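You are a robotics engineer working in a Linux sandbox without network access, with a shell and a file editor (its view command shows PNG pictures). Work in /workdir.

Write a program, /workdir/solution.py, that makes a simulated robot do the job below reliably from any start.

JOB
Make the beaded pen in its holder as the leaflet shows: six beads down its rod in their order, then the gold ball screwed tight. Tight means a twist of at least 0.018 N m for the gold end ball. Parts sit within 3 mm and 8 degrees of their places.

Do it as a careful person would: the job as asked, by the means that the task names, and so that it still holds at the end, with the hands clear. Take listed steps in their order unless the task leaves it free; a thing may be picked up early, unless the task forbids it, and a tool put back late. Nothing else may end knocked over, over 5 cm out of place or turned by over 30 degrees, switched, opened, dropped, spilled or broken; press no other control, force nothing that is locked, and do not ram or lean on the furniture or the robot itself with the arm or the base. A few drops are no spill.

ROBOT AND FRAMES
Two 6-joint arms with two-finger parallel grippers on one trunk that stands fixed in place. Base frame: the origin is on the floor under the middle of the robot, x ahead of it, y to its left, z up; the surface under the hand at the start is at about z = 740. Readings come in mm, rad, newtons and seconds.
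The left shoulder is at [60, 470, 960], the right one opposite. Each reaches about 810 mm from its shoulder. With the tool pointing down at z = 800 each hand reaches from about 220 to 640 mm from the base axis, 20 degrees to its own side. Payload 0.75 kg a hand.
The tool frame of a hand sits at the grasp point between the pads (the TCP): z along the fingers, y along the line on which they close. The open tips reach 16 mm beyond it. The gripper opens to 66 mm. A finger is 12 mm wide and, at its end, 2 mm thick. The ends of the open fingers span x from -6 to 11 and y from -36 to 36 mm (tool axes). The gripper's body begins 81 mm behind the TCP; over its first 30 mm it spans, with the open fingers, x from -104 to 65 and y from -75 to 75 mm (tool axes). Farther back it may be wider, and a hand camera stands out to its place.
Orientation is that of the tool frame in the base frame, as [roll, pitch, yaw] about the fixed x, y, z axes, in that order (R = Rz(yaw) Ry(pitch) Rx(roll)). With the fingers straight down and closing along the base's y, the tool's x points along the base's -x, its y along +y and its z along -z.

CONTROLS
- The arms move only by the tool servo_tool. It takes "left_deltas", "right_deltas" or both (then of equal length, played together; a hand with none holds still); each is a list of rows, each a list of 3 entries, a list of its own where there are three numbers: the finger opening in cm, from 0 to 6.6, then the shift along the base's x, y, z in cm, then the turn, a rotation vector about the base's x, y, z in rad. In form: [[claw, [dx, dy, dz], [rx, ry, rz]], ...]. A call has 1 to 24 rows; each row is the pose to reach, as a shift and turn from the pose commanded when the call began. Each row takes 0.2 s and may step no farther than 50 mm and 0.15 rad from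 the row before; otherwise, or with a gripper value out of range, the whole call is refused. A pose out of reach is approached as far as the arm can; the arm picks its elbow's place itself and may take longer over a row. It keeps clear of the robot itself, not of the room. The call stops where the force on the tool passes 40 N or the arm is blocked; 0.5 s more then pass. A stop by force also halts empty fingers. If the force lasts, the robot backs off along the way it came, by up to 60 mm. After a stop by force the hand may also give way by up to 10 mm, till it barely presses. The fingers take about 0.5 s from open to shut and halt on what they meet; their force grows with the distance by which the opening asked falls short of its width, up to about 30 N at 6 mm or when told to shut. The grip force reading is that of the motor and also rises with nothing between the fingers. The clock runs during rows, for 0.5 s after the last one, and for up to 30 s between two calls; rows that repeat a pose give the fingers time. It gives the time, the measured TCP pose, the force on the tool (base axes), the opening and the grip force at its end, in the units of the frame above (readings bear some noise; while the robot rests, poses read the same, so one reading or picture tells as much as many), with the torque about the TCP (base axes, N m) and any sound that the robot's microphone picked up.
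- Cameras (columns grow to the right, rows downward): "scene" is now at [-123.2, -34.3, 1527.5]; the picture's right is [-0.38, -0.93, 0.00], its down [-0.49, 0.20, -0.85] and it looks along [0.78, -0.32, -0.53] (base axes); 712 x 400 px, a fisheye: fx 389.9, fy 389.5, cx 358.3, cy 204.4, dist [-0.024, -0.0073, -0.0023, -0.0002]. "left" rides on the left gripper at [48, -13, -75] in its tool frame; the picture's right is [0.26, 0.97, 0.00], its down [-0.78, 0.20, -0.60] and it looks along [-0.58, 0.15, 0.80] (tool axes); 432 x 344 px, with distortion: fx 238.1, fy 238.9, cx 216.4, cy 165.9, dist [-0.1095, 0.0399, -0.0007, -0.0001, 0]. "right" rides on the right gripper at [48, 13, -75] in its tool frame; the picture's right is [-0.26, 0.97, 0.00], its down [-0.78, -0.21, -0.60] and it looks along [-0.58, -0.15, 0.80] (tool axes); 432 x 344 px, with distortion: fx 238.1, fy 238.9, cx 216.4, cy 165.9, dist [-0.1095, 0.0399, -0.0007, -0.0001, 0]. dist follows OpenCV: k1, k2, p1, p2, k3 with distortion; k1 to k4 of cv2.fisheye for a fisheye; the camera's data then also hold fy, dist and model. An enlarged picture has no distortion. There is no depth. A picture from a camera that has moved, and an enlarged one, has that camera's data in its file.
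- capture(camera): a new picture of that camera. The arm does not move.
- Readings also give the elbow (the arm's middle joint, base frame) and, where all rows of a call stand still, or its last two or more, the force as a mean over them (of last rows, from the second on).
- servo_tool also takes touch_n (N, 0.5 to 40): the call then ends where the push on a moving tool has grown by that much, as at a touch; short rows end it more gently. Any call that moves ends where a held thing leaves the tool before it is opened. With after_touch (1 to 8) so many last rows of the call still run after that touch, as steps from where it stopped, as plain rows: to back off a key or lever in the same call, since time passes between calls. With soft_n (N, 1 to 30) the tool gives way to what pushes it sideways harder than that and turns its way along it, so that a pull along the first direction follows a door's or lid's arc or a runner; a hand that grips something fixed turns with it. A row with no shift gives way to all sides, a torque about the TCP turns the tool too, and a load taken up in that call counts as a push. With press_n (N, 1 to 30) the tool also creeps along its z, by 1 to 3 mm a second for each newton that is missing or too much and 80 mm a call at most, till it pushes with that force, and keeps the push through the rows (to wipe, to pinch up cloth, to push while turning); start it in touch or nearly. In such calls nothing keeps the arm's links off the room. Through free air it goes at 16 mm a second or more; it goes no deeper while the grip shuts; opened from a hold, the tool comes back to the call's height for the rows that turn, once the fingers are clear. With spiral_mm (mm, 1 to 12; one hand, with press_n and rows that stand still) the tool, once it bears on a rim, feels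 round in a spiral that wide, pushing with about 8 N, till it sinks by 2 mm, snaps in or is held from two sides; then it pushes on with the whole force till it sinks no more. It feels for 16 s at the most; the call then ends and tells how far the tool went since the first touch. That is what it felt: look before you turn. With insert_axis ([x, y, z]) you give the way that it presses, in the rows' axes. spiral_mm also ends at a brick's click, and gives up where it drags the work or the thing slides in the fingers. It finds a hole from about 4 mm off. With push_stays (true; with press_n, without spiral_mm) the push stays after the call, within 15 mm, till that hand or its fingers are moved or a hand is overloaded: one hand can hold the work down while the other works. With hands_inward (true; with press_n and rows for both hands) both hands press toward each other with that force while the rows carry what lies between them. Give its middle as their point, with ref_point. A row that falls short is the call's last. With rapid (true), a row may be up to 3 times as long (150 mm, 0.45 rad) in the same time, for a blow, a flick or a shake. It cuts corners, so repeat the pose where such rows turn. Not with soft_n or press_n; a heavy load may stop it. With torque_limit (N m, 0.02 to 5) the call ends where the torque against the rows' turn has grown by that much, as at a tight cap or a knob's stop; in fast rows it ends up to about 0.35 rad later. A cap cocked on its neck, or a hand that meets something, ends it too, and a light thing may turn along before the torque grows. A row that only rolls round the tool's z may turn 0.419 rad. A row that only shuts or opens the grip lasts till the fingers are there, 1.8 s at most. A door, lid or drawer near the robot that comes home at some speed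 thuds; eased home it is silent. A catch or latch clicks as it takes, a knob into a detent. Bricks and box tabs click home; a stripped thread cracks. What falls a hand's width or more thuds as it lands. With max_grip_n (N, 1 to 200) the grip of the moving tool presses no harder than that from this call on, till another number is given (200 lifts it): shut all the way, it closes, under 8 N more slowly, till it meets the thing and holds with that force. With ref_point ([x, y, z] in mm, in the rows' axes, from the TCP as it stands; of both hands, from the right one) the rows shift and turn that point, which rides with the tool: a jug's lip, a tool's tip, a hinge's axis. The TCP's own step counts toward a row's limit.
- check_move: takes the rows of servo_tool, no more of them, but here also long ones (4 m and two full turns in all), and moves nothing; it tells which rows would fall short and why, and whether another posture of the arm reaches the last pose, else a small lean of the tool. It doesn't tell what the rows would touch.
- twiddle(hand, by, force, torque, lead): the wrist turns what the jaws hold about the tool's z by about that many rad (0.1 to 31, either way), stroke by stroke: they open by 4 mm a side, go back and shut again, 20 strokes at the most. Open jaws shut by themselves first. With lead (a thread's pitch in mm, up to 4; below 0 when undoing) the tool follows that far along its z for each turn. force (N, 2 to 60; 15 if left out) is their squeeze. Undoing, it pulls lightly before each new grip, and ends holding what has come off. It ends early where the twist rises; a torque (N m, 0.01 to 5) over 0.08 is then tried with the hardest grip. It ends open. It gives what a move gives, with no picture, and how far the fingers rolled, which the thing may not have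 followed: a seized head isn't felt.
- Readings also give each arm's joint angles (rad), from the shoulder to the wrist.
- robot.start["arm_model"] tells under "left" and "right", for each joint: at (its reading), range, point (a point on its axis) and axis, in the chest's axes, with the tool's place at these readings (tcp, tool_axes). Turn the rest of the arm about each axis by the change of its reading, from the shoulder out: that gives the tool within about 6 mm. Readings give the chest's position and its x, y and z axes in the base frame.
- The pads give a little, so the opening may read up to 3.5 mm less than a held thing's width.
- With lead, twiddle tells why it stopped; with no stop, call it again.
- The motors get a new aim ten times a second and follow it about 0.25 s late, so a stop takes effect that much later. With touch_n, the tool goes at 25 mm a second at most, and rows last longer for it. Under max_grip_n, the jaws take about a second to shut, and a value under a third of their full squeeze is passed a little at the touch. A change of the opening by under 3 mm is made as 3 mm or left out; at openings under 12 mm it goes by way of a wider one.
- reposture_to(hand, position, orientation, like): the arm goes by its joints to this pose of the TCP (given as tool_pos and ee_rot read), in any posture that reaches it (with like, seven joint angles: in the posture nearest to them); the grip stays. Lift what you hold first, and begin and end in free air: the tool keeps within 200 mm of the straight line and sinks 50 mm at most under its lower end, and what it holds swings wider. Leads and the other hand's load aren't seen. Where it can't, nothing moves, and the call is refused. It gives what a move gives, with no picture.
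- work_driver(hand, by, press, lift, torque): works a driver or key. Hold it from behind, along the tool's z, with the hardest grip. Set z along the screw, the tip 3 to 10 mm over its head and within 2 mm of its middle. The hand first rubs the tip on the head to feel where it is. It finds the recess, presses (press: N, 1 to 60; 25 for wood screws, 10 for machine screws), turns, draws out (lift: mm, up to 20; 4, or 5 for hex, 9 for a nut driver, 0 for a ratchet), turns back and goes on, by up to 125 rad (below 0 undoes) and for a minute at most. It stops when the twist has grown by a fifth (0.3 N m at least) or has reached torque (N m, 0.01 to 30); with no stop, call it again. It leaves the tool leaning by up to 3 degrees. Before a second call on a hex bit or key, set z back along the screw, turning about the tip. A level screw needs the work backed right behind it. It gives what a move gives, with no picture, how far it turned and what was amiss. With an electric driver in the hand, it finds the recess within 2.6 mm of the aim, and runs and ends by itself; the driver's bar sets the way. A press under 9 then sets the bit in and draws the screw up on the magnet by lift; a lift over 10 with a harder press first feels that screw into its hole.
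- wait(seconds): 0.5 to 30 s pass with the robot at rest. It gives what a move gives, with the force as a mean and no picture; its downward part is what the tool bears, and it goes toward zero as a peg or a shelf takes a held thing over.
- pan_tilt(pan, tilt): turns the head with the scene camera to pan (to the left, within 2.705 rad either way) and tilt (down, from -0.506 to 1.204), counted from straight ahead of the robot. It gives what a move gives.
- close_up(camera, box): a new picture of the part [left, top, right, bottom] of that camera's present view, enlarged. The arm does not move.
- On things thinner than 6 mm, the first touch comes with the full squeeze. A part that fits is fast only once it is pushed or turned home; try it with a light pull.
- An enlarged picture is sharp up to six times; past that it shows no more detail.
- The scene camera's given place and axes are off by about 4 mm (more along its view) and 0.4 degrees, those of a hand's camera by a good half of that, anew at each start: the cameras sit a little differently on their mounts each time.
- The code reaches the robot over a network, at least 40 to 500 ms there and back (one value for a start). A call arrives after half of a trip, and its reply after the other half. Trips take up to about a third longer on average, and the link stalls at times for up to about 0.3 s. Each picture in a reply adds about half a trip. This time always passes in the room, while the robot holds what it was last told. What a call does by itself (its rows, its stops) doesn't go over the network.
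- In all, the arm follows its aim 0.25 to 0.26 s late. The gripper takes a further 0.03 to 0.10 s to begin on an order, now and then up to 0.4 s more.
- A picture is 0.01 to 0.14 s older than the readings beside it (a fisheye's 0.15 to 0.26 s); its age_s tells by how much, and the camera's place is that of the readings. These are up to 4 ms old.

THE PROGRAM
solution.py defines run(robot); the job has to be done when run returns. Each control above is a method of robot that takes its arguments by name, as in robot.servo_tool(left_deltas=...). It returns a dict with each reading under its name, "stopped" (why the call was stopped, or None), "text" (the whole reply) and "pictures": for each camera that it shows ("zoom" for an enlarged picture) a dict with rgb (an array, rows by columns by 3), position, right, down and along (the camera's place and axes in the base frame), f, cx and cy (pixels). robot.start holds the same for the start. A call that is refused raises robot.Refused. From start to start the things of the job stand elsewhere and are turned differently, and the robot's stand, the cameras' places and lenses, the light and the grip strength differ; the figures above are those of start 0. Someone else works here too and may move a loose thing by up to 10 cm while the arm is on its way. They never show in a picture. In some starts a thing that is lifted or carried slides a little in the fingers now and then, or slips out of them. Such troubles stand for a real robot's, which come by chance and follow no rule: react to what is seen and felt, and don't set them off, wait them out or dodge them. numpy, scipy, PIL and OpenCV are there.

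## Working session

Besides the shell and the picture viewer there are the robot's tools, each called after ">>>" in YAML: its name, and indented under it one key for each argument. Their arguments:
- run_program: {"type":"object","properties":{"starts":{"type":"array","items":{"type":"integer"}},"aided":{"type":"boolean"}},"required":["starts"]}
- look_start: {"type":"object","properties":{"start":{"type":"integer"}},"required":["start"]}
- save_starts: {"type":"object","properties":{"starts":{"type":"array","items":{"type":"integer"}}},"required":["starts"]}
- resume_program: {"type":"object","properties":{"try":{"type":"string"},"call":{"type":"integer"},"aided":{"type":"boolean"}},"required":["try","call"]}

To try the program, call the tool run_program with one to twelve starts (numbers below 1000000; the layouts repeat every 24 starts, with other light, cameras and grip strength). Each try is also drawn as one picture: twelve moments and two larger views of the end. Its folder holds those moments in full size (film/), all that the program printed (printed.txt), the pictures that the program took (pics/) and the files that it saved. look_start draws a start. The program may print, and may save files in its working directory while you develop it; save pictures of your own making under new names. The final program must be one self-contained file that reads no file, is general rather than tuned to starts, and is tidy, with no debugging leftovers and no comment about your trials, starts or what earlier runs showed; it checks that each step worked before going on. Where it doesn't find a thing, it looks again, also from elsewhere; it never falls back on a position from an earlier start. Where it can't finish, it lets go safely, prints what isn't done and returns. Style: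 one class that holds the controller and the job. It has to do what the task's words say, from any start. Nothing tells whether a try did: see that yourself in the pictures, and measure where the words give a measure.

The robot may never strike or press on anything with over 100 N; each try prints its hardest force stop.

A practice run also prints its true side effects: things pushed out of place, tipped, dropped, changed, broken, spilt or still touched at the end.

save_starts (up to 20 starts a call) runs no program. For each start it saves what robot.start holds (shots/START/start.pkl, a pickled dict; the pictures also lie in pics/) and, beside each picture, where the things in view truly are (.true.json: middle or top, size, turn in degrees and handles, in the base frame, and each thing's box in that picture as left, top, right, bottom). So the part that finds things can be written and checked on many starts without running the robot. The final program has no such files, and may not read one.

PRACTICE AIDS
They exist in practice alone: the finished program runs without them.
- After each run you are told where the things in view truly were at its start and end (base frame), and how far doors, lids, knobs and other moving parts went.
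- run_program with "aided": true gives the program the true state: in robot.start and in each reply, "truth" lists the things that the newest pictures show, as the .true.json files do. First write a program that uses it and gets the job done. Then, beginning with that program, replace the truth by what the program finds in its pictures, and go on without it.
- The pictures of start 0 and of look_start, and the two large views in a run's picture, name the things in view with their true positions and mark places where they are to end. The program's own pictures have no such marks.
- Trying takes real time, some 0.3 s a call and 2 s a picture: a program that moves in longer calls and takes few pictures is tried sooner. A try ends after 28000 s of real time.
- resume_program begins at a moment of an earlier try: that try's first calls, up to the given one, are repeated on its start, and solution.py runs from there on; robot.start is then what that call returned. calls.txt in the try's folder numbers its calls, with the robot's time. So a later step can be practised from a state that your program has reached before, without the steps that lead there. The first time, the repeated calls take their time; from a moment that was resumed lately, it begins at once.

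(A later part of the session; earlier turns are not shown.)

```bash
cd /workdir && cat dev/parts/1_head.py && cat dev/parts/3_job.py
```

```text
"""Threads six beads on the rod of a pen that stands in its holder, and screws the gold end ball on.

Lengths are in mm and angles in rad. The scene camera gives a rough map of the table. Whatever needs
precision is measured by the working hand's own camera, relative to that hand's fingers.
"""
from itertools import combinations, product
from types import SimpleNamespace as Record

import cv2
import numpy as np
from scipy.ndimage import gaussian_filter1d
from scipy.spatial.transform import Rotation

UP = np.array([0.0, 0.0, 1.0])

# The arms. Joints: waist, shoulder, elbow, forearm roll, wrist pitch, wrist roll.
SIDE = {"left": -1, "right": 1}
SHOULDER = {"left": np.array([60.0, 470.0, 960.0]), "right": np.array([60.0, -470.0, 960.0])}
UPPER_ARM, FOREARM, HAND, ELBOW_KINK = 305.85, 300.0, 199.7, 0.196
JOINT_LOW = np.array([-2.9, -1.2, 0.53, -2.6, 0.25, -2.95])
JOINT_HIGH = np.array([2.9, 1.19, 2.6, 2.6, 2.1, 2.95])
JOINT_SAG = np.array([0, 0.021, 0.011, 0, 0.002, 0])  # how far gravity draws a joint beyond its aim
JOINT_DRAG = np.array([0.004, 0.013, 0.006, 0.003, 0.003, 0.008])  # how far friction keeps it short of its aim
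PARKED = np.array([0.15, -0.05, 1.45, 0.0, 1.3, 0.0])
ROLL = np.array([0, 0, 0, 0, 0, 1.0])
GRIP_POINT = np.array([3.5, 0.0, 11.0])  # where a part's middle belongs, in the tool frame
SPIN_POINT = np.array([0.5, 0.0, 7.5])  # the same on the axis of the wrist roll, for screwing
CAMERA_POINT = {"left": np.array([48, -12.7, -75]), "right": np.array([48, 12.7, -75])}
LEAST_TILT, MOST_TILT = -0.63, 0.74  # beyond these the hand's body or its camera would meet the table
HOVER = 55
CIRCLE = np.array([(np.cos(a), np.sin(a)) for a in np.arange(90) * np.pi / 45])
CAMERA_AXES = ("right", "down", "along")

# The work.
TABLE, BOARD_TOP, PEDESTAL_TOP, PEG_TOP, HOLDER_TOP, COLLAR_TOP, ROD_TOP = 740, 752, 758, 764, 796, 817, 913
BOARD_SIZE, PLATE_SIZE = (104, 160), (62, 100)
PEGS = np.array([(28, 27), (28, -27), (-28, 54), (-28, 0), (-28, -54)], float)
ROD_RADIUS, MOUTH_RADIUS = 1.35, 3.1
STUB, SEATED, SCREWED = 14.5, 20.5, 16.5  # above the last bead's middle: the rod's end, the loose and the tight ball
TIGHT = 0.02  # N m, a little more than the job asks for
TILES = np.array([(480, 260, 745), (480, -180, 745)], float)  # middles of the two views that cover the table
WOOD = Record(tint=(0.425, 0.338), shade=(0.7, 1.8))
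STEEL = Record(tint=(0.342, 0.333), shade=(0.55, 0.95))
HOLDER = Record(tint=(0.433, 0.317), shade=(0.2, 0.62))


def solid(profile, tint, shade=(0.1, 2.0), sides=32):
    """A turned part, from the (radius, height) corners of its profile, its chromaticity and its range of brightness."""
    angles = np.arange(sides) * 2 * np.pi / sides
    vertices = np.array([(r * np.cos(a), r * np.sin(a), z) for r, z in profile for a in angles])
    size = np.mean([max(r * np.cos(a) + z * np.sin(a) for r, z in profile) for a in np.linspace(0, np.pi / 2, 10)])
    radius, half = np.max(profile, 0)
    return Record(vertices=vertices, radius=radius, half=half, size=size, sides=sides, tint=tint, shade=shade)


def mirrored(*corners):
    return [(r, side * z) for r, z in corners for side in (-1, 1)]


ROUND = mirrored(*[(np.sqrt(9.5**2 - z**2), z) for z in (0.9, 2.7, 4.4, 5.9, 7.3, 8.5)])
FLAT = mirrored((9.45, 3), (6.85, 5))
FACETED = mirrored((10.5, 4.5), (6.45, 7.5))
RIBBED = mirrored((12.05, 2.4), (11.1, 5.5), (9.05, 8.5), (6.6, 10.5))
LAST_BEAD, BALL = "purple round bead", "gold end ball"
PARTS = {  # in the leaflet's order
    "white round bead": solid(ROUND, (0.335, 0.330), shade=(0.5, 3.0)),
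    "teal faceted bead": solid(FACETED, (0.150, 0.421), sides=8),
    "black flat bead": solid(FLAT, (0.339, 0.327), shade=(0.0, 0.5)),
    "pink ribbed bead": solid(RIBBED, (0.439, 0.238)),
    "yellow flat bead": solid(FLAT, (0.486, 0.406)),
    LAST_BEAD: solid(ROUND, (0.324, 0.215)),
    BALL: solid([(4.4, -8), (7.95, -4.55), (7.95, 3.45), (6.05, 6.9), (3.5, 8)], (0.445, 0.361), shade=(0.15, 3.0)),
}
SPARES = {
    "blue faceted bead": solid(FACETED, (0.205, 0.282), sides=8),
    "red round bead": solid(ROUND, (0.572, 0.206)),
    "green ribbed bead": solid(RIBBED, (0.272, 0.469)),
}


# ---------------------------------------------------------------- geometry

def unit(v):
    return np.asarray(v, float) / np.linalg.norm(v, axis=-1, keepdims=True)


def across(v, axis):
    """The share of v that is square to the axis."""
    return v - axis * (v @ axis)


def angle(a, b):
    return np.arccos(np.clip(a @ b, -1, 1))


def bearing(v):
    return np.arctan2(v[1], v[0])


def turn(axis, by):
    c, s = np.cos(by), np.sin(by)
    return np.array({"x": [[1, 0, 0], [0, c, -s], [0, s, c]], "y": [[c, 0, s], [0, 1, 0], [-s, 0, c]],
                     "z": [[c, -s, 0], [s, c, 0], [0, 0, 1]]}[axis], float)


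def rotvec(R):
    return Rotation.from_matrix(R).as_rotvec()


def frame(axis, sideways=(0.3, 0.9, 0.1)):
    """Axes with z along the axis and y as near to sideways as can be."""
    y = unit(across(np.asarray(sideways, float), axis))
    return np.c_[np.cross(y, axis), y, axis]


def swing(a, b):
    """The shortest turn that takes direction a to direction b."""
    return Rotation.from_rotvec(np.cross(a, b) / np.sinc(angle(a, b) / np.pi)).as_matrix()


def leaning(heading, tilt):
    """Tool axes with the fingers leaning toward the heading. A tilt above 0 has the camera on the low side."""
    return turn("z", heading) @ turn("y", -tilt) @ np.diag([-1.0, 1.0, -1.0])


def forward(hand, q):
    """The tool's place and axes, and the elbow's place."""
    s = SIDE[hand]
    waist = turn("z", s * q[0])
    fore = waist @ turn("y", q[1] + q[2] - np.pi / 2)
    elbow = SHOULDER[hand] + waist @ turn("y", q[1] + ELBOW_KINK) @ UP * UPPER_ARM
    R = fore @ turn("x", s * q[3]) @ turn("y", q[4]) @ turn("x", s * q[5]) @ turn("y", np.pi / 2)
    return elbow + FOREARM * fore[:, 0] + HAND * R[:, 2], R, elbow


def inverse(hand, p, R, slack=0.0):
    """Joint angles for a tool pose, or None where it lies beyond the arm's easy range widened by slack."""
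    wrist = p - HAND * R[:, 2] - SHOULDER[hand]
    span = np.linalg.norm(wrist)
    if not 150 < span < UPPER_ARM + FOREARM:
        return None
    bend = np.pi - np.arccos((UPPER_ARM**2 + FOREARM**2 - span**2) / (2 * UPPER_ARM * FOREARM))
    lift = np.arccos(wrist[2] / span) - np.arccos((UPPER_ARM**2 + span**2 - FOREARM**2) / (2 * UPPER_ARM * span))
    M = (turn("z", bearing(wrist)) @ turn("y", lift + bend - np.pi / 2)).T @ R
    twist, flex = np.arctan2(M[1, 2], -M[2, 2]), np.arccos(np.clip(M[0, 2], -1, 1))
    N = (turn("x", twist) @ turn("y", flex)).T @ M
    s = SIDE[hand]
    q = np.array([s * bearing(wrist), lift - ELBOW_KINK, bend + ELBOW_KINK, s * twist, flex,
                  s * np.arctan2(N[1, 0], -N[2, 0])])
    room = slack * np.array([0.1, 0.02, 0.2, 0.3, 0.12, 0.08])
    return q if np.all(q > JOINT_LOW - room) and np.all(q < JOINT_HIGH + room) else None


def raised(hand, q, height):
    """Joint angles that have the tool above its place at q, at that height or higher, and drawn in where it must be."""
    p, R, _ = forward(hand, q)
    if p[2] >= height:
        return q
    wrist = p + (height - p[2]) * UP - HAND * R[:, 2] - SHOULDER[hand]
    wrist[:2] *= min(1, np.sqrt(596**2 - wrist[2] ** 2) / np.linalg.norm(wrist[:2]))
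    high = inverse(hand, SHOULDER[hand] + wrist + HAND * R[:, 2], R, slack=99)
    return np.clip(np.unwrap([q, high], axis=0)[1], JOINT_LOW, JOINT_HIGH)


def finger_corners(side, opening, length):
    """Corners of the wedge that ends a finger, in the tool frame."""
    corners = []
    for back in (0, length):
        for x, z in ((8.99 + 0.2 * back, 15.7 - back), (-0.85 - 0.349 * back, min(15.25, 15.7 - back))):
            corners += [(x, side * (opening / 2 + y), z) for y in (0.098 * back - 0.12, 0.443 * back + 1.59)]
    return np.array(corners)


def finger_spheres(opening):
    """Spheres (x, y, z, radius) that fill the fingers, in the tool frame."""
    spheres = []
    for back in (1, 5, 10, 17, 26, 38, 52, 66):
        r = min(1 + 0.23 * back, 13)
        spread = max(6 + 0.28 * back - r, 0)
        spheres += [(3.5 + i * spread, side * (opening / 2 + r), 16 - back, r) for i in (-1, 0, 1) for side in (-1, 1)]
    return np.array(spheres)


def body_spheres(hand):
    """Spheres that fill the gripper's body, its cameras and the wrist, in the tool frame."""
    spheres = [(3 + x, y, -93, 17) for x in (-7, 7) for y in range(-60, 61, 20)]
    spheres += [(48, 13 * SIDE[hand], -75, 15), (30, 10 * SIDE[hand], -85, 9), (-45, 0, -125, 18)]
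    spheres += [(x, y, z, 20) for x, z in ((-72, -120), (-96, -108)) for y in (-7, 7)]
    return np.array(spheres + [(0, 0, z, 34) for z in (-122, -148, -174, -200)], float)


def placed(spheres, p, R):
    return np.c_[p + spheres[:, :3] @ R.T, spheres[:, 3]]


def block(middle, top, size=(0, 0), yaw=0.0, radius=0.0):
    """An obstacle: an upright prism over a rectangle that is widened by a radius."""
    return middle[0], middle[1], size[0] / 2, size[1] / 2, yaw, radius, top


def gap(spheres, blocks):
    """The least distance between any sphere and any obstacle."""
    x, y, half_x, half_y, yaw, radius, top = np.asarray(blocks, float).T
    dx, dy = spheres[:, :1] - x, spheres[:, 1:2] - y
    a = np.abs(dx * np.cos(yaw) + dy * np.sin(yaw)) - half_x
    b = np.abs(dy * np.cos(yaw) - dx * np.sin(yaw)) - half_y
    beside = np.hypot(np.maximum(a, 0), np.maximum(b, 0)) + np.minimum(np.maximum(a, b), 0) - radius
    above = spheres[:, 2:3] - top
    apart = np.hypot(np.maximum(beside, 0), np.maximum(above, 0)) + np.minimum(np.maximum(beside, above), 0)
    return float((apart - spheres[:, 3:]).min())


def pegs(board):
    return board.middle[:2] + PEGS @ turn("z", board.yaw)[:2, :2].T


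def resting_place(spot, boards):
    """Where a part that is seen along a line of sight has its middle: on a peg, on a board or on the table."""
    on_peg, on_board, on_table = (at_height(spot.origin, spot.sight, floor + spot.part.half)
                                  for floor in (PEDESTAL_TOP, BOARD_TOP, TABLE))
    for board in boards:
        if np.linalg.norm(pegs(board) - on_peg[:2], axis=1).min() < 9:
            return on_peg
        if np.all(np.abs((on_board - board.middle) @ turn("z", board.yaw))[:2] < np.array(BOARD_SIZE) / 2 - 2):
            return on_board
    return on_table


def stack_height(names):
    return sum(2 * PARTS[name].half for name in names)


def pointing_back(part, axis):
    """A part's axis in the tool frame. Of a bead, whose ends are alike, it is the end that points to the wrist."""
    return axis if part is PARTS[BALL] or axis[2] < 0 else -axis


# ---------------------------------------------------------------- the robot and its job

class PenMaker:
    """Works with one arm at a time. A step that fails raises RuntimeError; the job then looks again and retries."""

    def __init__(self, robot):
        self.robot, self.reading = robot, robot.start
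        self.views = dict(robot.start["pictures"])
        self.arms = {}
        for hand in SIDE:
            self.arm = self.arms[hand] = Record(hand=hand, opening=66.0, parked=False, synced=False, rod=None,
                                                sag=JOINT_SAG.copy(), drag=JOINT_DRAG.copy(), way=np.zeros(6),
                                                skew=np.eye(3), held=None)
            self.arm.given = self.pose()[1].T @ camera_axes(self.views[hand])
            self.arm.mount = CAMERA_POINT[hand], self.arm.given
        self.pen, self.boards, self.items, self.blocks = None, [], {}, []
        self.done, self.misses, self.tried, self.brought = [], [], [], None

    # Moving

    def joints(self):
        return np.delete(self.reading[self.arm.hand + "_joint angles"], 2)

    def pose(self):
        """The tool's place and axes. The skew is what the readings are known to miss of the hand's true lean."""
        R = Rotation.from_euler("xyz", self.reading[self.arm.hand + "_ee_rot"]).as_matrix()
        return np.array(self.reading[self.arm.hand + "_tool_pos"]), self.arm.skew @ R

    def where(self, point):
        p, R = self.pose()
        return p + R @ point

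    def solve(self, point, place, R):
        """Joint angles that bring a point of the tool to the place, with the tool's axes as R."""
        q = inverse(self.arm.hand, place - R @ point, self.arm.skew.T @ R, slack=1)
        if q is None:
            raise RuntimeError("a pose is out of reach")
        return q

    def play(self, steps, **options):
        """Runs the arm through pairs of joint aims and opening, one pair a row."""
        arm = self.arm
        arm.parked = False
        for first in range(0, len(steps), 24):
            p0, R0, _ = forward(arm.hand, arm.aim)
            rows = []
            for arm.aim, arm.opening in steps[first:first + 24]:
                p, R, _ = forward(arm.hand, arm.aim)
                rows.append([arm.opening / 10, ((p - p0) / 10).tolist(), rotvec(R @ R0.T).tolist()])
            self.reading = self.robot.servo_tool(**{arm.hand + "_deltas": rows}, **options)
            if self.reading["stopped"] or any("out of reach" in key for key in self.reading):
                arm.aim, arm.synced = self.joints() - arm.sag, False
                raise RuntimeError(f"the {arm.hand} arm stopped short: {self.reading['stopped']}")

    def paced(self, aims, pace):
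        """Steps of at most pace mm that lead through the joint aims."""
        aims = [self.arm.aim, *aims]
        qs = np.concatenate([np.linspace(a, b, 20) for a, b in zip(aims, aims[1:])])
        poses = [forward(self.arm.hand, q) for q in qs]
        cost = [max(np.linalg.norm(b[0] - a[0]) / pace, np.linalg.norm(rotvec(b[1] @ a[1].T)) / 0.135, 1e-9)
                for a, b in zip(poses, poses[1:])]
        run = np.concatenate([[0], np.cumsum(cost)])
        marks = np.linspace(0, run[-1], int(run[-1]) + 2)[1:]
        return [(np.array([np.interp(mark, run, joint) for joint in qs.T]), self.arm.opening) for mark in marks]

    def move(self, goal, pace=15, free=True):
        """Takes the joints to the goal, allowing for sag and drag; a move through free air refines both."""
        arm, start = self.arm, self.joints()
        way = np.sign(goal - start) * (np.abs(goal - start) > 0.0012)
        steps = self.paced([np.where(way, q - arm.sag + way * arm.drag, arm.aim) for q in (start, goal)], pace)
        self.play(steps + steps[-1:])
        if free:
            beyond, far = (self.joints() - goal) * np.abs(way), np.abs(goal - start).max() > 0.25
            turned_back = (way != arm.way) & (not far)
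            arm.sag = arm.sag + beyond * np.where(turned_back | far, 0.35, 0.55)
            arm.drag = np.clip(arm.drag - 0.25 * turned_back * way * beyond, 0.4 * JOINT_DRAG, 2 * JOINT_DRAG)
        arm.way = np.where(way, way, arm.way)

    def reach(self, point, place, R, sideways=2.0, upward=2.5):
        """Brings a point of the tool to the place. Each move scatters a little, so it may take several."""
< truncated lines 318-538 >
...2]), R), opening)
        for span in (28, 50):
            seen = recognise(self.look(place, span + 16), part, place, span, axis)
            if seen:
                return seen
        return None

    def follow(self, part, seen, span):
        """Finds the part again, within span of where it was seen."""
        seen = track(self.look(seen.centre, 18 + span), part, seen.centre, seen.R, span)
        if seen is None:
            raise RuntimeError("the part is no longer where it was seen")
        return seen

    def close_in(self, part, seen, point, R):
        """Brings a point of the tool to the part's middle in stages, looking after each; gives the part's pose."""
        for _ in range(5):
            off = (seen.centre - self.where(point)) @ self.pose()[1]
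            if np.all(np.abs(off) < (1.6, 1.8, 2)):
                break
            rise = 18 if np.linalg.norm(off) > 30 else 0
            self.reach(point, seen.centre + rise * UP, R, 1.3 + rise / 8, 1.5 + rise / 6)
            seen = self.follow(part, seen, 5 + rise / 4)
        return seen

    def inspect(self, pic):
        """Updates how the held part sits in the fingers."""
        held, (p, R) = self.arm.held, pic["tool"]
        seen = None
        if self.reading[self.arm.hand + "_opening"] > 2 * held.part.half - 5:
            seen = track(pic, held.part, p + R @ held.centre, R @ held.R, 5)
            if seen is None or seen.score < 0.5 or seen.hole < 0.4 and held.part is not PARTS[BALL]:
                anew = recognise(pic, held.part, p + R @ held.centre, 10, R @ held.axis)
                if not seen or anew and (anew.score > seen.score + 0.15 or anew.hole > max(seen.hole + 0.2, 0.6)):
                    seen = anew
        if seen is None:
            raise RuntimeError("the part isn't in the fingers")
        held.centre, held.R = R.T @ (seen.centre - p), R.T @ seen.R
        held.axis = pointing_back(held.part, held.R[:, 2])
        held.entry = held.centre - held.part.half * held.axis

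    def pick(self, name):
        item = self.items.get(name) or self.search(name)
        part = item.part
        for _ in range(3):
            plan = self.plan_grasp(item)
            self.tried.append(plan)
            self.use(plan.hand)
            seen = self.hover(part, item.place, item.axis, plan.R, plan.opening)
            if seen is None:
                self.misses.append(item.place)
                raise RuntimeError(f"the {name} isn't where it seemed to be")
            axis = seen.axis if part is PARTS[BALL] or seen.axis @ item.axis > 0 else -seen.axis
            if angle(axis, item.axis) < 0.33:
                break
            item.axis = axis
        height = -(part.vertices @ frame(item.axis)[2]).min() + 6 * (item.place[2] - part.half > BOARD_TOP + 1)
        tips = (finger_corners(1, 0, 0) * [1, 0, 1] - GRIP_POINT) @ plan.R[2]
        seen = self.close_in(part, seen, GRIP_POINT - plan.R[2] * max(2 - height - tips.min(), 0), plan.R)
        self.set_fingers(0, max_grip_n=20)
        p, R = self.pose()
        self.arm.held = Record(part=part, centre=R.T @ (seen.centre - p) * [1, 0, 1], R=R.T @ seen.R, axis=R.T @ seen.axis)
        for rise in (10, 40):
            self.move(self.solve(np.zeros(3), p + rise * UP, R), pace=rise / 2)
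        self.inspect(self.look(self.where(GRIP_POINT), 24))
        self.tried = []

    def set_down(self):
        """Stands the held part on a free place that both hands can reach, as upright as the hand can hold it.

        A part that will still lie is laid with its top toward an arm, which can then raise it further.
        """
        hand, held, plans = self.arm.hand, self.arm.held, []
        tilt = np.clip(np.arctan2(-held.axis[0], -held.axis[2]), LEAST_TILT, MOST_TILT)
        for x, y, heading in product(range(330, 500, 25), range(-200, 201, 25), np.arange(12) * np.pi / 6):
            place, R = np.array([x, y, TABLE + held.part.half]), leaning(heading, tilt)
            q, high = (inverse(hand, place + rise * UP - R @ held.centre, R) for rise in (0, 35))
            if q is None or high is None or abs(q[5] - high[5]) > 1:
                continue
            free = gap(np.array([[x, y, TABLE + 2, 0]]), self.blocks[1:])
            clear = gap(placed(body_spheres(hand), place - R @ held.centre, R), self.blocks[1:])
            merit = min(free, 65) + min(clear, 30) + 5 * min(clear - 15, 0) - 0.12 * abs(y - 0.6 * self.pen.middle[1])
            merit += 30 * max(across(R @ held.axis, UP) @ unit(shoulder - place) for shoulder in SHOULDER.values())
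            merit -= 8 * abs(q[3]) + 40 * max(0.6 - q[4], 0)
            plans.append(Record(merit=merit, high=high, place=place, R=R))
        if not plans:
            raise RuntimeError("there is no place to set the part down")
        self.arm.skew = np.eye(3)
        plan = max(plans, key=lambda plan: plan.merit)
        self.travel(plan.high)
        self.lower(held.centre, plan.place + 35 * UP, plan.R, range(10, 70, 4))
        self.let_go(2 * held.part.radius + 14)

    # Threading and screwing

    def bare(self):
        return ROD_TOP - COLLAR_TOP - stack_height(self.done)

    def find_rod(self, tip, span):
        """Sights the rod's end from two turns of the wrist; the rod's lean shows the hand's skew."""
        arm, sightings = self.arm, []
        roll = arm.aim[5]
        for by in (-0.8, 0.8, -0.4, 0.4, 0):
            self.play(self.rolling(roll + by, arm.opening))
            pic = self.look(tip - min(self.bare() / 2, 15) * UP, span + 22)
            sightings += filter(None, [sight_rod(pic, tip, UP, self.bare(), span)])
            for pair in combinations(sightings, 2):
                found, axis, misfit = locate_rod(pair, tip, UP, span)
                if misfit < 2.5 and np.linalg.norm(found - tip) < 1.5 * span:
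                    self.play(self.rolling(roll, arm.opening))
                    level, p = swing(axis, UP) if self.bare() > 20 else np.eye(3), pic["tool"][0]
                    arm.skew = level @ arm.skew
                    arm.rod = p + level @ (found - p), arm.skew
                    return arm.rod[0]
        raise RuntimeError("the rod's end doesn't show")

    def find_stub(self, tip, span):
        """The rod's end above the full stack, where too little of the rod itself shows."""
        bead = last_bead(self.look(tip - STUB * UP, span + 16), tip - STUB * UP, span)
        if bead is None:
            raise RuntimeError("the last bead doesn't show on the rod")
        return bead + STUB * UP

    def learn_rod(self):
        """Finds where the rod is for this arm, if it is within its reach."""
        for lean, least_bend in ((0.52, 0.9), (0.63, 0.9), (0.74, 0.9), (0.8, 0.6)):
            R, bend = self.over_rod(self.arm.hand, -turn("y", lean)[:, 2])
            if bend > least_bend:
                tip = self.on_pen(ROD_TOP)
                self.travel(self.solve(GRIP_POINT, tip + 40 * UP, R), opening=40)
                self.find_rod(tip, 32)
                return

    def threading_axes(self):
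        """Tool axes that hold the held part upright at the rod, or None if this hand can't."""
        R, bend = self.over_rod(self.arm.hand, self.arm.held.axis)
        return R if bend > 0.6 else None

    def align(self, tip):
        """Brings the held part's hole just above the rod's end, which must stay in view; gives that end."""
        held = self.arm.held
        for more in (0, 2, 4):
            R = self.threading_axes()
            if R is None:
                raise RuntimeError("the part has turned in the fingers")
            below = R @ unit(across(-held.axis, unit(held.centre - self.arm.mount[0])))
            clear = ((held.part.vertices @ held.R.T @ R.T @ below).max() + 4) / -below[2] - held.part.half + more
            self.reach(held.entry, tip + clear * UP, R, 1.5, 2)
            pic = self.look(tip + 8 * UP, 27)
            self.inspect(pic)
            if held.part is PARTS[BALL]:
                tip = self.find_stub(tip, 6)
            elif sighting := sight_rod(pic, tip, UP, self.bare(), 4):
                tip = locate_rod([sighting], tip, UP, 3)[0]
            else:
                continue
            if angle(R @ held.axis, UP) < 0.06:
                break
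        return tip, R

    def is_caught(self, tip):
        """Whether the rod is inside the held part: a bead has sunk past its end, the ball sits square above the stack."""
        held = self.arm.held
        pic = self.look(self.where(held.entry), 30)
        self.inspect(pic)
        if held.part is not PARTS[BALL]:
            went = self.where(held.centre) - held.part.half * UP - tip
            return np.linalg.norm(went[:2]) < 4.5 and went[2] < -8
        seat = pic["tool"][0] + pic["tool"][1] @ held.centre - SEATED * UP
        bead = last_bead(pic, seat, 6)
        return bead is not None and np.linalg.norm((seat - bead)[:2]) < 1.8 and (seat - bead)[2] < 1.2

    def thread(self):
        """Lowers the held part on to the rod, and lets go once the rod is inside it."""
        arm, held = self.arm, self.arm.held
        tip, arm.skew = self.rod(arm.hand)
        self.travel(self.solve(held.entry, tip + (20 if arm.rod else 32) * UP, self.threading_axes()))
        find, depths = self.find_rod, np.linspace(3, min(self.bare() - 5, 30), 4)
        if held.part is PARTS[BALL]:
            find, depths = self.find_stub, (2, 6)
        for ahead in (0, 0, 0, 1.7, -1.7, 0):
            tip, R = self.align(find(tip, 12 if arm.rod else 35))
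            top = tip + ahead * unit(across(R[:, 2], UP))
            self.reach(held.entry, top + 4 * UP, R, 0.9, 2.5)
            self.lower(held.entry, top, R, depths)
            if self.is_caught(tip):
                self.let_go(2 * held.part.radius + 14)
                return
            self.reach(held.entry, tip + 20 * UP, R, 4, 4)
        raise RuntimeError("the part won't go on the rod")

    def put_on(self, name):
        """Takes the part to the rod; if it can't be threaded as it was picked up, it is first set down better."""
        for _ in range(5):
            self.survey()
            if self.is_on(name):
                return
            self.pick(name)
            if self.threading_axes() is None:
                self.set_down()
            else:
                self.brought = name
                self.thread()
        raise RuntimeError(f"the {name} doesn't get on to the rod")

    def stroke(self, by, **options):
        """Takes the ball, turns it and lets it go again; tells whether a torque limit ended the turn."""
        arm, resisted = self.arm, False
        self.set_fingers(0, max_grip_n=14)
        if self.reading[arm.hand + "_opening"] < 12:
            raise RuntimeError("the fingers have missed the ball")
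        try:
            self.play(self.rolling(arm.aim[5] + SIDE[arm.hand] * by, 0), **options)
        except RuntimeError:
            resisted = "torque" in str(self.reading["stopped"])
            if not resisted:
                raise
        self.set_fingers(26)
        return resisted

    def tighten(self):
        """Turns the ball stroke by stroke with the wrist roll, till it is down and has twice resisted the twist.

        The hand stands as upright as its reach allows; the more it leans, the shorter its strokes must be.
        The wrist swings back a little after a stop, so the last two strokes run on with the fingers slipping.
        """
        ball, plans = PARTS[BALL], list(product(np.arange(0.21, 0.8, 0.02), SIDE))
        tilt, hand = max(plans, key=lambda plan: min(self.over_rod(plan[1], -turn("y", plan[0])[:, 2])[1], 0.78))
        self.use(hand)
        arm = self.arm
        tip, arm.skew = self.rod(hand)
        R = leaning(bearing(tip - SHOULDER[hand]), tilt)
        seen = self.hover(ball, tip + 4 * UP, UP, R, 26)
        if seen is None:
            raise RuntimeError("the ball isn't on the rod")
        middle, most = arm.aim[5], np.arcsin(min(0.27 / np.sin(tilt), 1))
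        start, turned, firm = 0, 0, 0
        while firm < 4:
            if turned > 70:
                raise RuntimeError("the ball doesn't come tight")
            seen = self.close_in(ball, seen, SPIN_POINT, R @ turn("z", start))
            by = (0.4 if firm else min(0.6 + turned / 3, most)) - start
            resisted = self.stroke(by, **{"torque_limit": TIGHT} if firm < 2 else {})
            turned += by
            start = -0.4 if firm or resisted else -min(turned / 3, most)
            self.play(self.rolling(middle + SIDE[hand] * start, 26))
            seen = self.follow(ball, seen, 5)
            if resisted or firm >= 2:
                firm = firm + 1 if self.is_down(seen.centre) else 0

    def is_down(self, centre):
        """Whether the ball with this middle is screwed down on to the last bead."""
        return np.linalg.norm(centre - self.find_stub(centre - 3 * UP, 6) + STUB * UP) < SCREWED + 1

    # The job

    def persist(self, step, *args):
        """Runs a step; after each failure the hand is emptied and taken away, and the step is tried again."""
        for tries_left in range(5, -1, -1):
            try:
                return step(*args)
            except (RuntimeError, self.robot.Refused) as trouble:
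                print("Setback:", trouble)
                self.clear_hand()
                if not tries_left:
                    raise RuntimeError(trouble) from None

    def clear_hand(self):
        """Sets down whatever the hand still holds and parks it."""
        arm = self.arm
        for _ in range(4):
            try:
                if arm.held and self.reading[arm.hand + "_opening"] > 5:
                    self.set_down()
                elif arm.opening < 20:
                    self.let_go(30)
                return self.park()
            except (RuntimeError, self.robot.Refused) as trouble:
                print("Setback:", trouble)
                self.blocks.append(block(self.pose()[0], TABLE + 20, radius=20))
        raise RuntimeError(f"the {arm.hand} hand can't be cleared")

    def prepare(self):
        for self.arm in self.arms.values():
            self.park()
            self.calibrate()
            self.arm.parked = True
        self.find_pen()
        self.survey()
        for hand in SIDE:
            self.use(hand)
            self.persist(self.learn_rod)

    def make(self):
        try:
            self.prepare()
            for name in PARTS:
                self.persist(self.put_on, name)
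                self.done.append(name)
            self.persist(self.tighten)
            self.park()
            print("The pen is finished.")
        except (RuntimeError, self.robot.Refused) as trouble:
            left = [f"the {name} isn't on the rod" for name in PARTS if name not in self.done]
            print(f"Not done ({trouble}):", "; ".join(left + ["the ball isn't screwed tight"]))


def run(robot):
    PenMaker(robot).make()
```

```bash
cd /workdir && sed -n 78,305p dev/parts/3_job.py
```

```text
            arm.drag = np.clip(arm.drag - 0.25 * turned_back * way * beyond, 0.4 * JOINT_DRAG, 2 * JOINT_DRAG)
        arm.way = np.where(way, way, arm.way)

    def reach(self, point, place, R, sideways=2.0, upward=2.5):
        """Brings a point of the tool to the place. Each move scatters a little, so it may take several."""
        for _ in range(6):
            self.move(self.solve(point, place, R))
            off = self.where(point) - place
            if np.linalg.norm(off[:2]) < sideways and abs(off[2]) < upward:
                return
            if angle(self.pose()[1][:, 2], R[:, 2]) < 0.012:
                R = self.pose()[1]

    def lower(self, point, top, R, depths):
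        """Lowers a point of the tool to one depth below top after the other, till it bears on something."""
        for depth in depths:
            self.move(self.solve(point, top - depth * UP, R), pace=5, free=False)
            if depth - (top - self.where(point))[2] > 5:
                return

    def rolling(self, to, opening, start=None):
        """Steps that turn nothing but the wrist roll."""
        start = self.arm.aim[5] if start is None else start
        rolls = np.linspace(start, to, int(abs(to - start) / 0.4) + 2)[1:]
        return [(np.append(self.arm.aim[:5], roll), opening) for roll in rolls]

    def set_fingers(self, opening, **options):
        self.play([(self.arm.aim, opening)], **options)

    def let_go(self, opening):
        """Stops pressing, and then opens."""
        self.play(self.paced([self.joints() - self.arm.sag], 15))
        self.set_fingers(opening)
        self.arm.held = None

    def room(self, hand, q, opening):
        """The least distance of the whole hand from anything on the table."""
        p, R, _ = forward(hand, q)
        return gap(placed(np.vstack([finger_spheres(opening), body_spheres(hand)]), p, R), self.blocks)

    def travel(self, goal, opening=None):
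        """Goes straight up, across above everything, and straight down to the goal."""
        arm = self.arm
        for height in range(980, 1101, 30):
            over = [raised(arm.hand, q, height) for q in (self.joints(), goal)]
            if min(self.room(arm.hand, q, 66) for q in np.linspace(*over, 15)) > 30:
                break
        steps = self.paced([q - arm.sag for q in over], 42)
        self.play(steps[:-1] + [(steps[-1][0], arm.opening if opening is None else opening)])
        self.move(goal, pace=36)

    def park(self):
        """Takes the arm out of the scene camera's view, and makes sure that its aim is known."""
        arm = self.arm
        if not arm.parked and self.blocks:
            self.travel(PARKED)
        if not arm.synced:
            p, R, _ = forward(arm.hand, PARKED)
            self.reading = self.robot.reposture_to(hand=arm.hand, position=p.tolist(), like=np.insert(PARKED, 2, 0).tolist(),
                                                   orientation=Rotation.from_matrix(R).as_euler("xyz").tolist())
            arm.aim, arm.synced = PARKED, True
        arm.parked, arm.skew = True, np.eye(3)

    def use(self, hand):
        if hand != self.arm.hand:
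            self.park()
            self.arm = self.arms[hand]

    # Looking

    def zoom(self, camera, view, centre, radius):
        height, width = view["rgb"].shape[:2]
        half = min(radius * view["f"] / np.linalg.norm(centre - view["position"]), height / 2)
        u = np.clip(project(view, centre), half, [width - half, height - half])
        return self.robot.close_up(camera=camera, box=np.r_[u - half, u + half].tolist())["pictures"]["zoom"]

    def overlook(self, centre, radius):
        return develop(self.zoom("scene", self.views["scene"], np.asarray(centre, float), radius))

    def look(self, centre, radius):
        """An enlarged picture from the working hand, with the tool's pose at that moment."""
        arm = self.arm
        pic = self.zoom(arm.hand, mounted(self.views[arm.hand], arm.mount, *self.pose()), centre, radius)
        R = Rotation.from_matrix(camera_axes(pic) @ arm.given.T).as_matrix()
        p, R = pic["position"] - R @ CAMERA_POINT[arm.hand], arm.skew @ R
        fingers = [p + finger_corners(side, self.reading[arm.hand + "_opening"], 60) @ R.T for side in (-1, 1)]
        return develop(dict(mounted(pic, arm.mount, p, R), tool=(p, R)), fingers)

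    def calibrate(self):
        """Finds how the hand's camera truly sits, from the silhouettes of the fingers."""
        arm = self.arm
        for pitch in (0, 0.35, -0.35):
            self.move(PARKED + np.eye(6)[4] * pitch, pace=40)
            pics, openings = [], []
            for opening in (36, 16):
                self.set_fingers(opening)
                pic = self.look(self.where([3, 0, 5]), 32)
                pics.append(develop(mounted(pic, arm.mount, np.zeros(3), np.eye(3))))
                openings.append(self.reading[arm.hand + "_opening"])
            shift, R, share = finger_correction(pics, openings)
            if share > 0.6:
                arm.mount = (arm.mount[0] - shift - GRIP_POINT) @ R + GRIP_POINT, R.T @ arm.mount[1]
                return
        raise RuntimeError(f"the {arm.hand} camera doesn't show the fingers clearly")

    def find_pen(self):
        for pan, tilt in ((0.03, 0.85), (0.25, 0.75), (-0.2, 0.95)):
            self.reading = self.robot.pan_tilt(pan=pan, tilt=tilt)
            self.views["scene"] = self.robot.capture(camera="scene")["pictures"]["scene"]
            holders = rectangles([self.overlook(centre, 290) for centre in TILES], TABLE + 5, HOLDER, PLATE_SIZE, 1)
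            if holders:
                self.pen = holders[0]
                return
        raise RuntimeError("the pen's holder is nowhere to be seen")

    def on_pen(self, height):
        return np.append(self.pen.middle[:2], height)

    def survey(self):
        """Maps the boards and the loose parts."""
        self.park()
        tiles = [self.overlook(centre, 290) for centre in TILES]
        self.boards = rectangles(tiles, BOARD_TOP, WOOD, BOARD_SIZE, 2)
        self.items = self.identify([spot for pic, centre in zip(tiles, TILES) for spot in scatter(pic, centre, 290)])
        x, y, _ = self.pen.middle
        self.blocks = [block((x, y), TABLE, radius=2000), block((x, y), TABLE + 5, PLATE_SIZE, self.pen.yaw),
                       block((x, y), HOLDER_TOP, radius=20), block((x, y), ROD_TOP + 14, radius=12),
                       block((0, 0), 830, (380, 1300)),  # the robot's own base plate
                       block((860, y), 1005, (300, 700))]  # the leaflet stands at the back
        self.blocks += [block((x + 80, y + side * 560), 800, (260, 330)) for side in (-1, 1)]  # boxes stand aside
        for board in self.boards:
            self.blocks.append(block(board.middle, BOARD_TOP, BOARD_SIZE, board.yaw))
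            self.blocks += [block(peg, PEG_TOP, radius=5) for peg in pegs(board)]
        self.blocks += [block(item.place, item.place[2] + item.part.half + 1, radius=item.part.radius)
                        for item in self.items.values()]

    def identify(self, spots):
        """The likeliest place of each part that is still loose, from lines of sight to things that resemble one."""
        kept, items = [], {}
        for spot in sorted(spots, key=lambda s: -s.merit):
            spot.part = {**PARTS, **SPARES}[spot.name]
            spot.place, spot.axis = resting_place(spot, self.boards), UP
            if all(np.linalg.norm(across(spot.place - other.place, spot.sight)) > 12 for other in kept):
                kept.append(spot)
        for spot in kept:
            pen = [self.on_pen(z) for z in range(HOLDER_TOP, COLLAR_TOP + int(stack_height(self.done)) + 5, 4)]
            spot.merit *= 0.4 ** any(np.linalg.norm(across(p - spot.origin, spot.sight)) < 11 for p in pen)
            spot.merit *= 0.5 ** sum(np.linalg.norm(spot.place - miss) < 15 for miss in self.misses)
        for spot in sorted(kept, key=lambda s: -s.merit):
            if spot.merit > 0.16 and spot.name not in self.done:
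                items.setdefault(spot.name, spot)
        return items

    def search(self, name):
        """Looks over the table with the hands' cameras, for a part that the scene camera misses."""
        for hand, distance, waist in product(SIDE, (620, 400), (0.9, 0.55, 0.2)):
            self.use(hand)
            heading = SIDE[hand] * waist
            centre = np.append(SHOULDER[hand][:2], TABLE) + turn("z", heading)[:, 0] * distance
            R = leaning(heading, -0.3)
            self.travel(self.solve(GRIP_POINT, centre + R @ [220, 0, -194], R), opening=66)
            item = self.identify(scatter(self.look(centre, 190), centre, 190)).get(name)
            if item:
                return item
        raise RuntimeError(f"the {name} is nowhere to be seen")

    def is_on(self, name):
        """Whether the scene camera shows the part that was last brought to the rod in its place on the stack."""
        if self.brought != name:
            return False
        seat = self.on_pen(COLLAR_TOP + stack_height(self.done) + PARTS[name].half + 2 * (name == BALL))
        return bool(spot(self.overlook(seat, 60), PARTS[name], seat, 7, np.eye(3), depth=0.01, least=0.2))

    # Picking up and setting down

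    def rod(self, hand):
        """The rod's end and the hand's skew there, as that arm last measured them."""
        return self.arms[hand].rod or (self.on_pen(ROD_TOP), np.eye(3))

    def over_rod(self, hand, axis, skewed=True):
        """Tool axes that hold a part's axis upright at the rod, and the elbow's bend there (0 if it can't be done).

        An arm with a straighter elbow moves less exactly.
        """
        tip, skew = self.rod(hand)
        lean = np.arctan2(-axis[0], -axis[2])
        R = leaning(bearing(tip - SHOULDER[hand]), lean)
        R = swing(R @ axis, UP) @ R
        q = inverse(hand, tip + 20 * UP - R @ GRIP_POINT, skew.T @ R if skewed else R, slack=0.3)
        return R, q[2] if q is not None and 0.2 < lean < 0.95 and abs(axis[1]) < 0.3 else 0

    def plan_grasp(self, item):
        """The hand, tool axes and opening that have the most room round the part and suit what comes next."""
        part, plans = item.part, []
        foot = item.place[2] - part.half
        others = [b for b in self.blocks if b[-1] > foot + 1 and np.hypot(*(b[:2] - item.place[:2])) > 9]
        upright = abs(item.axis[2]) > 0.94
        headings = np.arange(24) * np.pi / 12 + bearing(item.axis)
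        tilts = np.radians((22, 27, 32, 37, 42) if upright else (-36, -28, -15, 0, 15, 28, 36, 42))
        for hand, heading, tilt in product(SIDE, headings, tilts):
            R = leaning(heading, tilt)
            p, axis = item.place - R @ GRIP_POINT, pointing_back(part, R.T @ item.axis)
            q, high = inverse(hand, p, R), inverse(hand, p + HOVER * unit(UP - R[:, 2]), R)
            if q is None or high is None or abs(axis[1]) > 0.27 or abs(q[5] - high[5]) > 1:
                continue
            lean, clear = np.arctan2(-axis[0], -axis[2]), gap(placed(body_spheres(hand), p, R), self.blocks)
            merit = np.interp(self.over_rod(hand, axis, skewed=False)[1], (0.68, 0.8, 1.05), (0, 6, 8))
            merit += np.interp(q[2], (0.53, 0.75, 1), (-3, 5, 7))
            merit -= 3 * sum(hand == old.hand and angle(R[:, 2], old.R[:, 2]) < 0.3 for old in self.tried)
            merit -= 20 * max(lean - MOST_TILT, LEAST_TILT - lean, 0) + 15 * abs(axis[1])
            merit -= 5 * abs(tilt - 0.56) * upright + 1.2 * abs(q[3]) + 0.5 * abs(q[5]) + 4 * max(0.6 - q[4], 0)
            merit -= 0.5 * max(18 - clear, 0) + 50 * (clear < 0)
            merit -= 0.3 * max(28 - min(self.room(hand, x, 40) for x in (high, raised(hand, high, 940))), 0)
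            for margin in (7, 5, 3.5):
                opening = 2 * (part.radius + margin)
                free = min(gap(placed(finger_spheres(opening), p, R), others), 7)
                plans.append(Record(hand=hand, R=R, opening=opening,
                                    merit=merit + free + 2 * min(free - 2, 0) + 0.6 * margin))
        if not plans:
            self.misses.append(item.place)
            raise RuntimeError(f"the {item.name} is out of reach")
        return max(plans, key=lambda plan: plan.merit)

    def hover(self, part, place, axis, R, opening):
        """Travels to a place above the part and finds it from there; None if it isn't there."""
        self.travel(self.solve(GRIP_POINT, place + HOVER * unit(UP - R[:, 2]), R), opening)
        for span in (28, 50):
            seen = recognise(self.look(place, span + 16), part, place, span, axis)
```

```bash
cd /workdir && cat dev/wrap.py; cat solution.py; cat dev/stub.py; ls runs | tail -30
```

```text
"""logging wrapper (development only)"""
import sys,os,time,traceback,pickle; sys.path.insert(0,'/workdir/dev')
import numpy as np,cv2
import job
from job import *
np.set_printoptions(linewidth=200,formatter={'float':lambda x:f'{x:.1f}','int':str})
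S=Record(calls=0,t=0,truth={},depth=0,n=0,m=None,f=None,pic=0,save=True)
T0=time.time(); LIMIT=95*60
def log(*a):
    if S.f is None: S.f=open('log.txt','w'); os.makedirs('dbg',exist_ok=True)
    print(f"{S.calls:4d} {S.t:6.1f} "+' '*S.depth+' '.join(str(x) for x in a),file=S.f,flush=True)
class Proxy:
    def __init__(s,r): s.r=r; s.start=r.start; s.Refused=r.Refused; s.note(r.start)
    def note(s,rep):
        S.t=rep.get('t',S.t)
        for t in rep.get('truth') or []: S.truth[t['name']]=dict(t,call=S.calls)
        if rep.get('stopped'): log('STOPPED',rep['stopped'].split(';')[0],*[rep.get(h+k) for h in SIDE for k in ('_ft_force','_moment','_opening') if h in rep['stopped']])
        for k in rep:
            if 'reach' in k: log('REACH',k,rep[k])
    def __getattr__(s,k):
        def call(**a):
            if time.time()-T0>LIMIT: raise TimeoutError('dev wall limit')
            rep=getattr(s.r,k)(**a); S.calls+=1; s.note(rep); return rep
        return call
def pt(u): return tuple(np.round(np.asarray(u)*2+.5).astype(int))
def big(p): return cv2.resize((255*np.clip(p['rgb']/np.percentile(p['rgb'],99.5),0,1)**.85).astype(np.uint8),None,fx=2,fy=2,interpolation=cv2.INTER_CUBIC)
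def save(im,p,c,r,kind):
    s=int(2*r*p['f']/((c-p['position'])@p['along'])); im=cv2.getRectSubPix(im,(2*s,2*s),tuple(float(x) for x in project(p,c)*2))
    im=cv2.resize(im,(360,360),interpolation=cv2.INTER_AREA); S.n+=1
    name=f'{S.n:03d}_{S.calls}_{kind}'; cv2.imwrite(f'dbg/{name}.jpg',im[:,:,::-1]); return f'#{S.n}'
def keep(kind,pic,*a):
    p={k:v for k,v in pic.items() if k not in('tone','rgb','clear')}; p['png']=cv2.imencode('.png',pic['rgb'][:,:,::-1])[1]; p['clear']=cv2.imencode('.png',np.uint8(pic['clear']))[1]
    pickle.dump((kind,p,a),open(f'dbg/{S.n:03d}.pkl','wb'))
def pname(part): return next(n for n,p in {**PARTS,**SPARES}.items() if p is part)
def tool(pic,c): return (c-pic['tool'][0])@pic['tool'][1] if 'tool' in pic else c
def fitted(kind,fn):
    def w(pic,part,centre,*a,**k):
        t0=time.process_time(); f=fn(pic,part,centre,*a,**k); im=big(pic); dt=time.process_time()-t0
        cv2.drawMarker(im,pt(project(pic,centre)),(255,0,0),0,14,1)
        if f and part is PARTS[BALL]: S.ball=f.centre
        if f:
            for u in project(pic,outline(pic,f.centre+part.vertices@f.R.T,40)[0]): cv2.circle(im,pt(u),2,(0,255,0),-1)
            ax=f.R[:,2]*np.sign(f.R[:,2]@(pic['position']-f.centre))
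            for u in project(pic,mouth(part,f.centre,ax))[::2]: cv2.circle(im,pt(u),2,(0,255,0),-1)
        tag=save(im,pic,f.centre if f else centre,20 if f else 45,kind+'_'+pname(part)[:4]); keep(kind,pic,pname(part),centre,a,k)
        log(kind,tag,pname(part)[:4],f"d={f.centre-centre} tool={tool(pic,f.centre)} axis={np.degrees(np.arcsin(f.axis[:2]))*np.sign(f.axis[2])}{'+-'[int(f.axis[2]<0)]} sc={f.score:.2f} hole={f.hole:.2f} {dt:.1f}s" if f else 'NONE')
        return f
    return w
job.track=fitted('track',job.track); job.recognise=fitted('recog',job.recognise)
_sr=job.sight_rod
def sr(pic,tip,axis,bare,span):
    s=_sr(pic,tip,axis,bare,span); im=big(pic); cv2.drawMarker(im,pt(project(pic,tip)),(255,0,0),0,14,1); c=tip
    if s:
        dist=np.linalg.norm(tip-s.origin); c=s.origin+s.sight*dist; d=np.cross(s.normal,s.sight)
        cv2.circle(im,pt(project(pic,c)),int(2*ROD_RADIUS*pic['f']/dist)+4,(0,255,0),1)
        for t in np.arange(4,s.length+1,4): cv2.circle(im,pt(project(pic,c+d*t)),2,(0,255,0),-1)
    tag=save(im,pic,c,20 if s else span+15,'rod'); keep('rod',pic,tip,axis,bare,span)
    log('rod',tag,f"merit={s.merit:.2f} d={c-tip+ROD_RADIUS*axis}" if s else 'NONE'); return s
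job.sight_rod=sr
_lr=job.locate_rod
def lr(ss,tip,axis,doubt):
    r=_lr(ss,tip,axis,doubt)
    if len(ss)>1: log('locate',f"{r[0]} d={r[0]-tip} axis={np.degrees(r[1][:2])} misfit={r[2]:.1f}")
    return r
job.locate_rod=lr
_fc=job.finger_correction
def fc(*a):
    r=_fc(*a); log('fingers',r[0],np.degrees(rotvec(r[1])),f'{r[2]:.2f}'); return r
job.finger_correction=fc
def truth(name):
    t=S.truth.get(name); return f"{name[:4]}@{t['call']}:{t['centre']} t{t['tilt']} y{t['yaw']:.0f}" if t else ''
def short(x):
    if isinstance(x,Record): return pname(x)[:4] if hasattr(x,'vertices') else getattr(x,'name','.')
    if isinstance(x,np.ndarray) and x.ndim==2: return 'R'
    return str(x) if not isinstance(x,float) else f'{x:.2f}'
def traced(name,after=None,quiet=False):
    fn=getattr(job.PenMaker,name)
    def w(self,*a,**k):
        if not quiet: log('>',name,self.arm.hand[0],*[short(x) for x in a if not callable(x)]); S.depth+=1
        try: r=fn(self,*a,**k)
        except Exception as e:
            if not quiet: log('RAISE',repr(e))
            raise
        finally: S.depth-=not quiet
        if after and (text:=after(self,r,*a)): log('=',name,text)
        return r
    setattr(job.PenMaker,name,w)
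def held(m):
    h=m.arm.held; return f"c={h.centre} lean={np.degrees(np.arctan2(-h.axis[0],-h.axis[2])):.1f} side={np.degrees(h.axis[1]):.1f} op={m.reading[m.arm.hand+'_opening']} "+truth(pname(h.part))
def force(m): return f"F={np.array(m.reading[m.arm.hand+'_ft_force'])}"
for n in 'put_on pick set_down thread tighten learn_rod search clear_hand close_in calibrate'.split(): traced(n)
traced('align',lambda m,r,*a:f"tip={r[0]} off={m.where(m.arm.held.entry)-r[0]} elbow={m.joints()[2]} {truth('pink pen blank')} {truth(pname(m.arm.held.part))}")
traced('find_rod',lambda m,r,*a:f"{r} skew={np.degrees(rotvec(m.arm.skew))}")
traced('move',lambda m,r,g,*a:f"err={forward(m.arm.hand,m.joints())[0]-forward(m.arm.hand,g)[0]} dq={np.round((m.joints()-g)*1e3).astype(int)} {''.join('-0+'[int(w)+1] for w in m.arm.way)} sag={np.round(m.arm.sag[:5]*1e3).astype(int)} drag={np.round(m.arm.drag[:3]*1e3).astype(int)}",True)
traced('lower',lambda m,r,pt,top,*a:f"went={m.where(pt)-top}")
traced('inspect',lambda m,r,*a:held(m),True)
traced('set_fingers',lambda m,r,o:f"{o} -> {m.reading[m.arm.hand+'_opening']} {force(m)} M={-np.array(m.reading[m.arm.hand+'_moment'])@m.pose()[1][:,2]:.3f}",True)
traced('plan_grasp',lambda m,r,i:f"{r.hand} heading={np.degrees(bearing(-r.R[:,0])):.0f} radial={np.degrees(bearing(i.place-SHOULDER[r.hand])):.0f} tilt={np.degrees(np.arcsin(-r.R[2,0])):.0f} op={r.opening} merit={r.merit:.1f}",True)
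traced('survey',lambda m,r:f"pen={m.pen.middle[:2]} boards={len(m.boards)} "+' '.join(f"{n[:4]}{i.place.round().astype(int)}{i.merit:.2f}" for n,i in m.items.items()),True)
traced('is_on',lambda m,r,n:f"{n[:4]} {r} {truth(n)}",True)
traced('stroke',lambda m,r,by:f"by={by:.2f} resisted={r} elbow={m.joints()[2]:.2f} before: {truth(BALL)} {truth('pink pen blank')}",True)
traced('is_down',lambda m,r,c:f"{r} {truth(BALL)}",True)
traced('identify',lambda m,r,spots:' '.join(f"{n[:4]}{i.place.round().astype(int)}{i.merit:.2f}" for n,i in r.items()) if spots and spots[0].origin[2]<1400 else '',True)
traced('is_caught',lambda m,r,tip:f"{r} went={m.where(m.arm.held.entry)-tip}",True)
_lb=job.last_bead
def lb(pic,c,span):
    r=_lb(pic,c,span)
    if r is not None and S.ball is not None: log('gap',f"{np.linalg.norm(S.ball-r):.2f} {S.ball-r} {truth(BALL)}")
    return r
job.last_bead=lb; S.ball=None
def go(robot,fn=None):
    m=S.m=job.PenMaker(Proxy(robot)); t0=time.process_time()
    try: (fn or job.PenMaker.make)(m)
    except Exception:
        log(traceback.format_exc()); print(traceback.format_exc()[-600:])
    print(f"calls {S.calls} t {S.t:.0f} cpu {time.process_time()-t0:.0f}")
def drills(robot,drops=0,hide=()):
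    """practice only: let parts fall on the way to the rod, and hide one from the survey"""
    rng=np.random.default_rng(int(abs(robot.start['left_tool_pos'][0])*10)+drills.seed)
    todo=set(rng.choice(list(PARTS),drops,replace=False)); hide=set(hide); log('drills',todo,hide)
    thread,play,pick=job.PenMaker.thread,job.PenMaker.play,job.PenMaker.pick
    def th(self):
        name=pname(self.arm.held.part)
        if name in todo:
            todo.remove(name)
            def pl(steps,**o):
                del self.play
                k=int(rng.integers(1,len(steps)+1)); play(self,steps[:k-1]+[(steps[k-1][0],30),(steps[min(k,len(steps)-1)][0],30)])
                self.arm.held=None; self.robot.wait(seconds=1); raise RuntimeError(f'drill drop at row {k}/{len(steps)} z={self.pose()[0]}')
            self.play=pl
        return thread(self)
    def pk(self,name):
        if name in hide: hide.remove(name); self.items.pop(name,None)
        return pick(self,name)
    job.PenMaker.thread,job.PenMaker.pick=th,pk
drills.seed=0
import sys; sys.path.insert(0,'/workdir/dev')
import wrap
def run(robot):
    wrap.drills(robot,drops=2,hide=['teal faceted bead'])
    wrap.go(robot)
import sys; sys.path.insert(0,'/workdir/dev')
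import wrap
def run(robot):
    wrap.go(robot)
019_start8
019_start9
020_start2
021_start2
022_start2
023_start0
023_start2
024_start0
025_start2
026_start0
026_start3
026_start5
026_start7
027_start1
027_start10
027_start11
027_start2
027_start4
027_start6
027_start8
027_start9
028_start0
029_start0
029_start1
029_start11
029_start2
029_start3
029_start5
029_start7
029_start9
```

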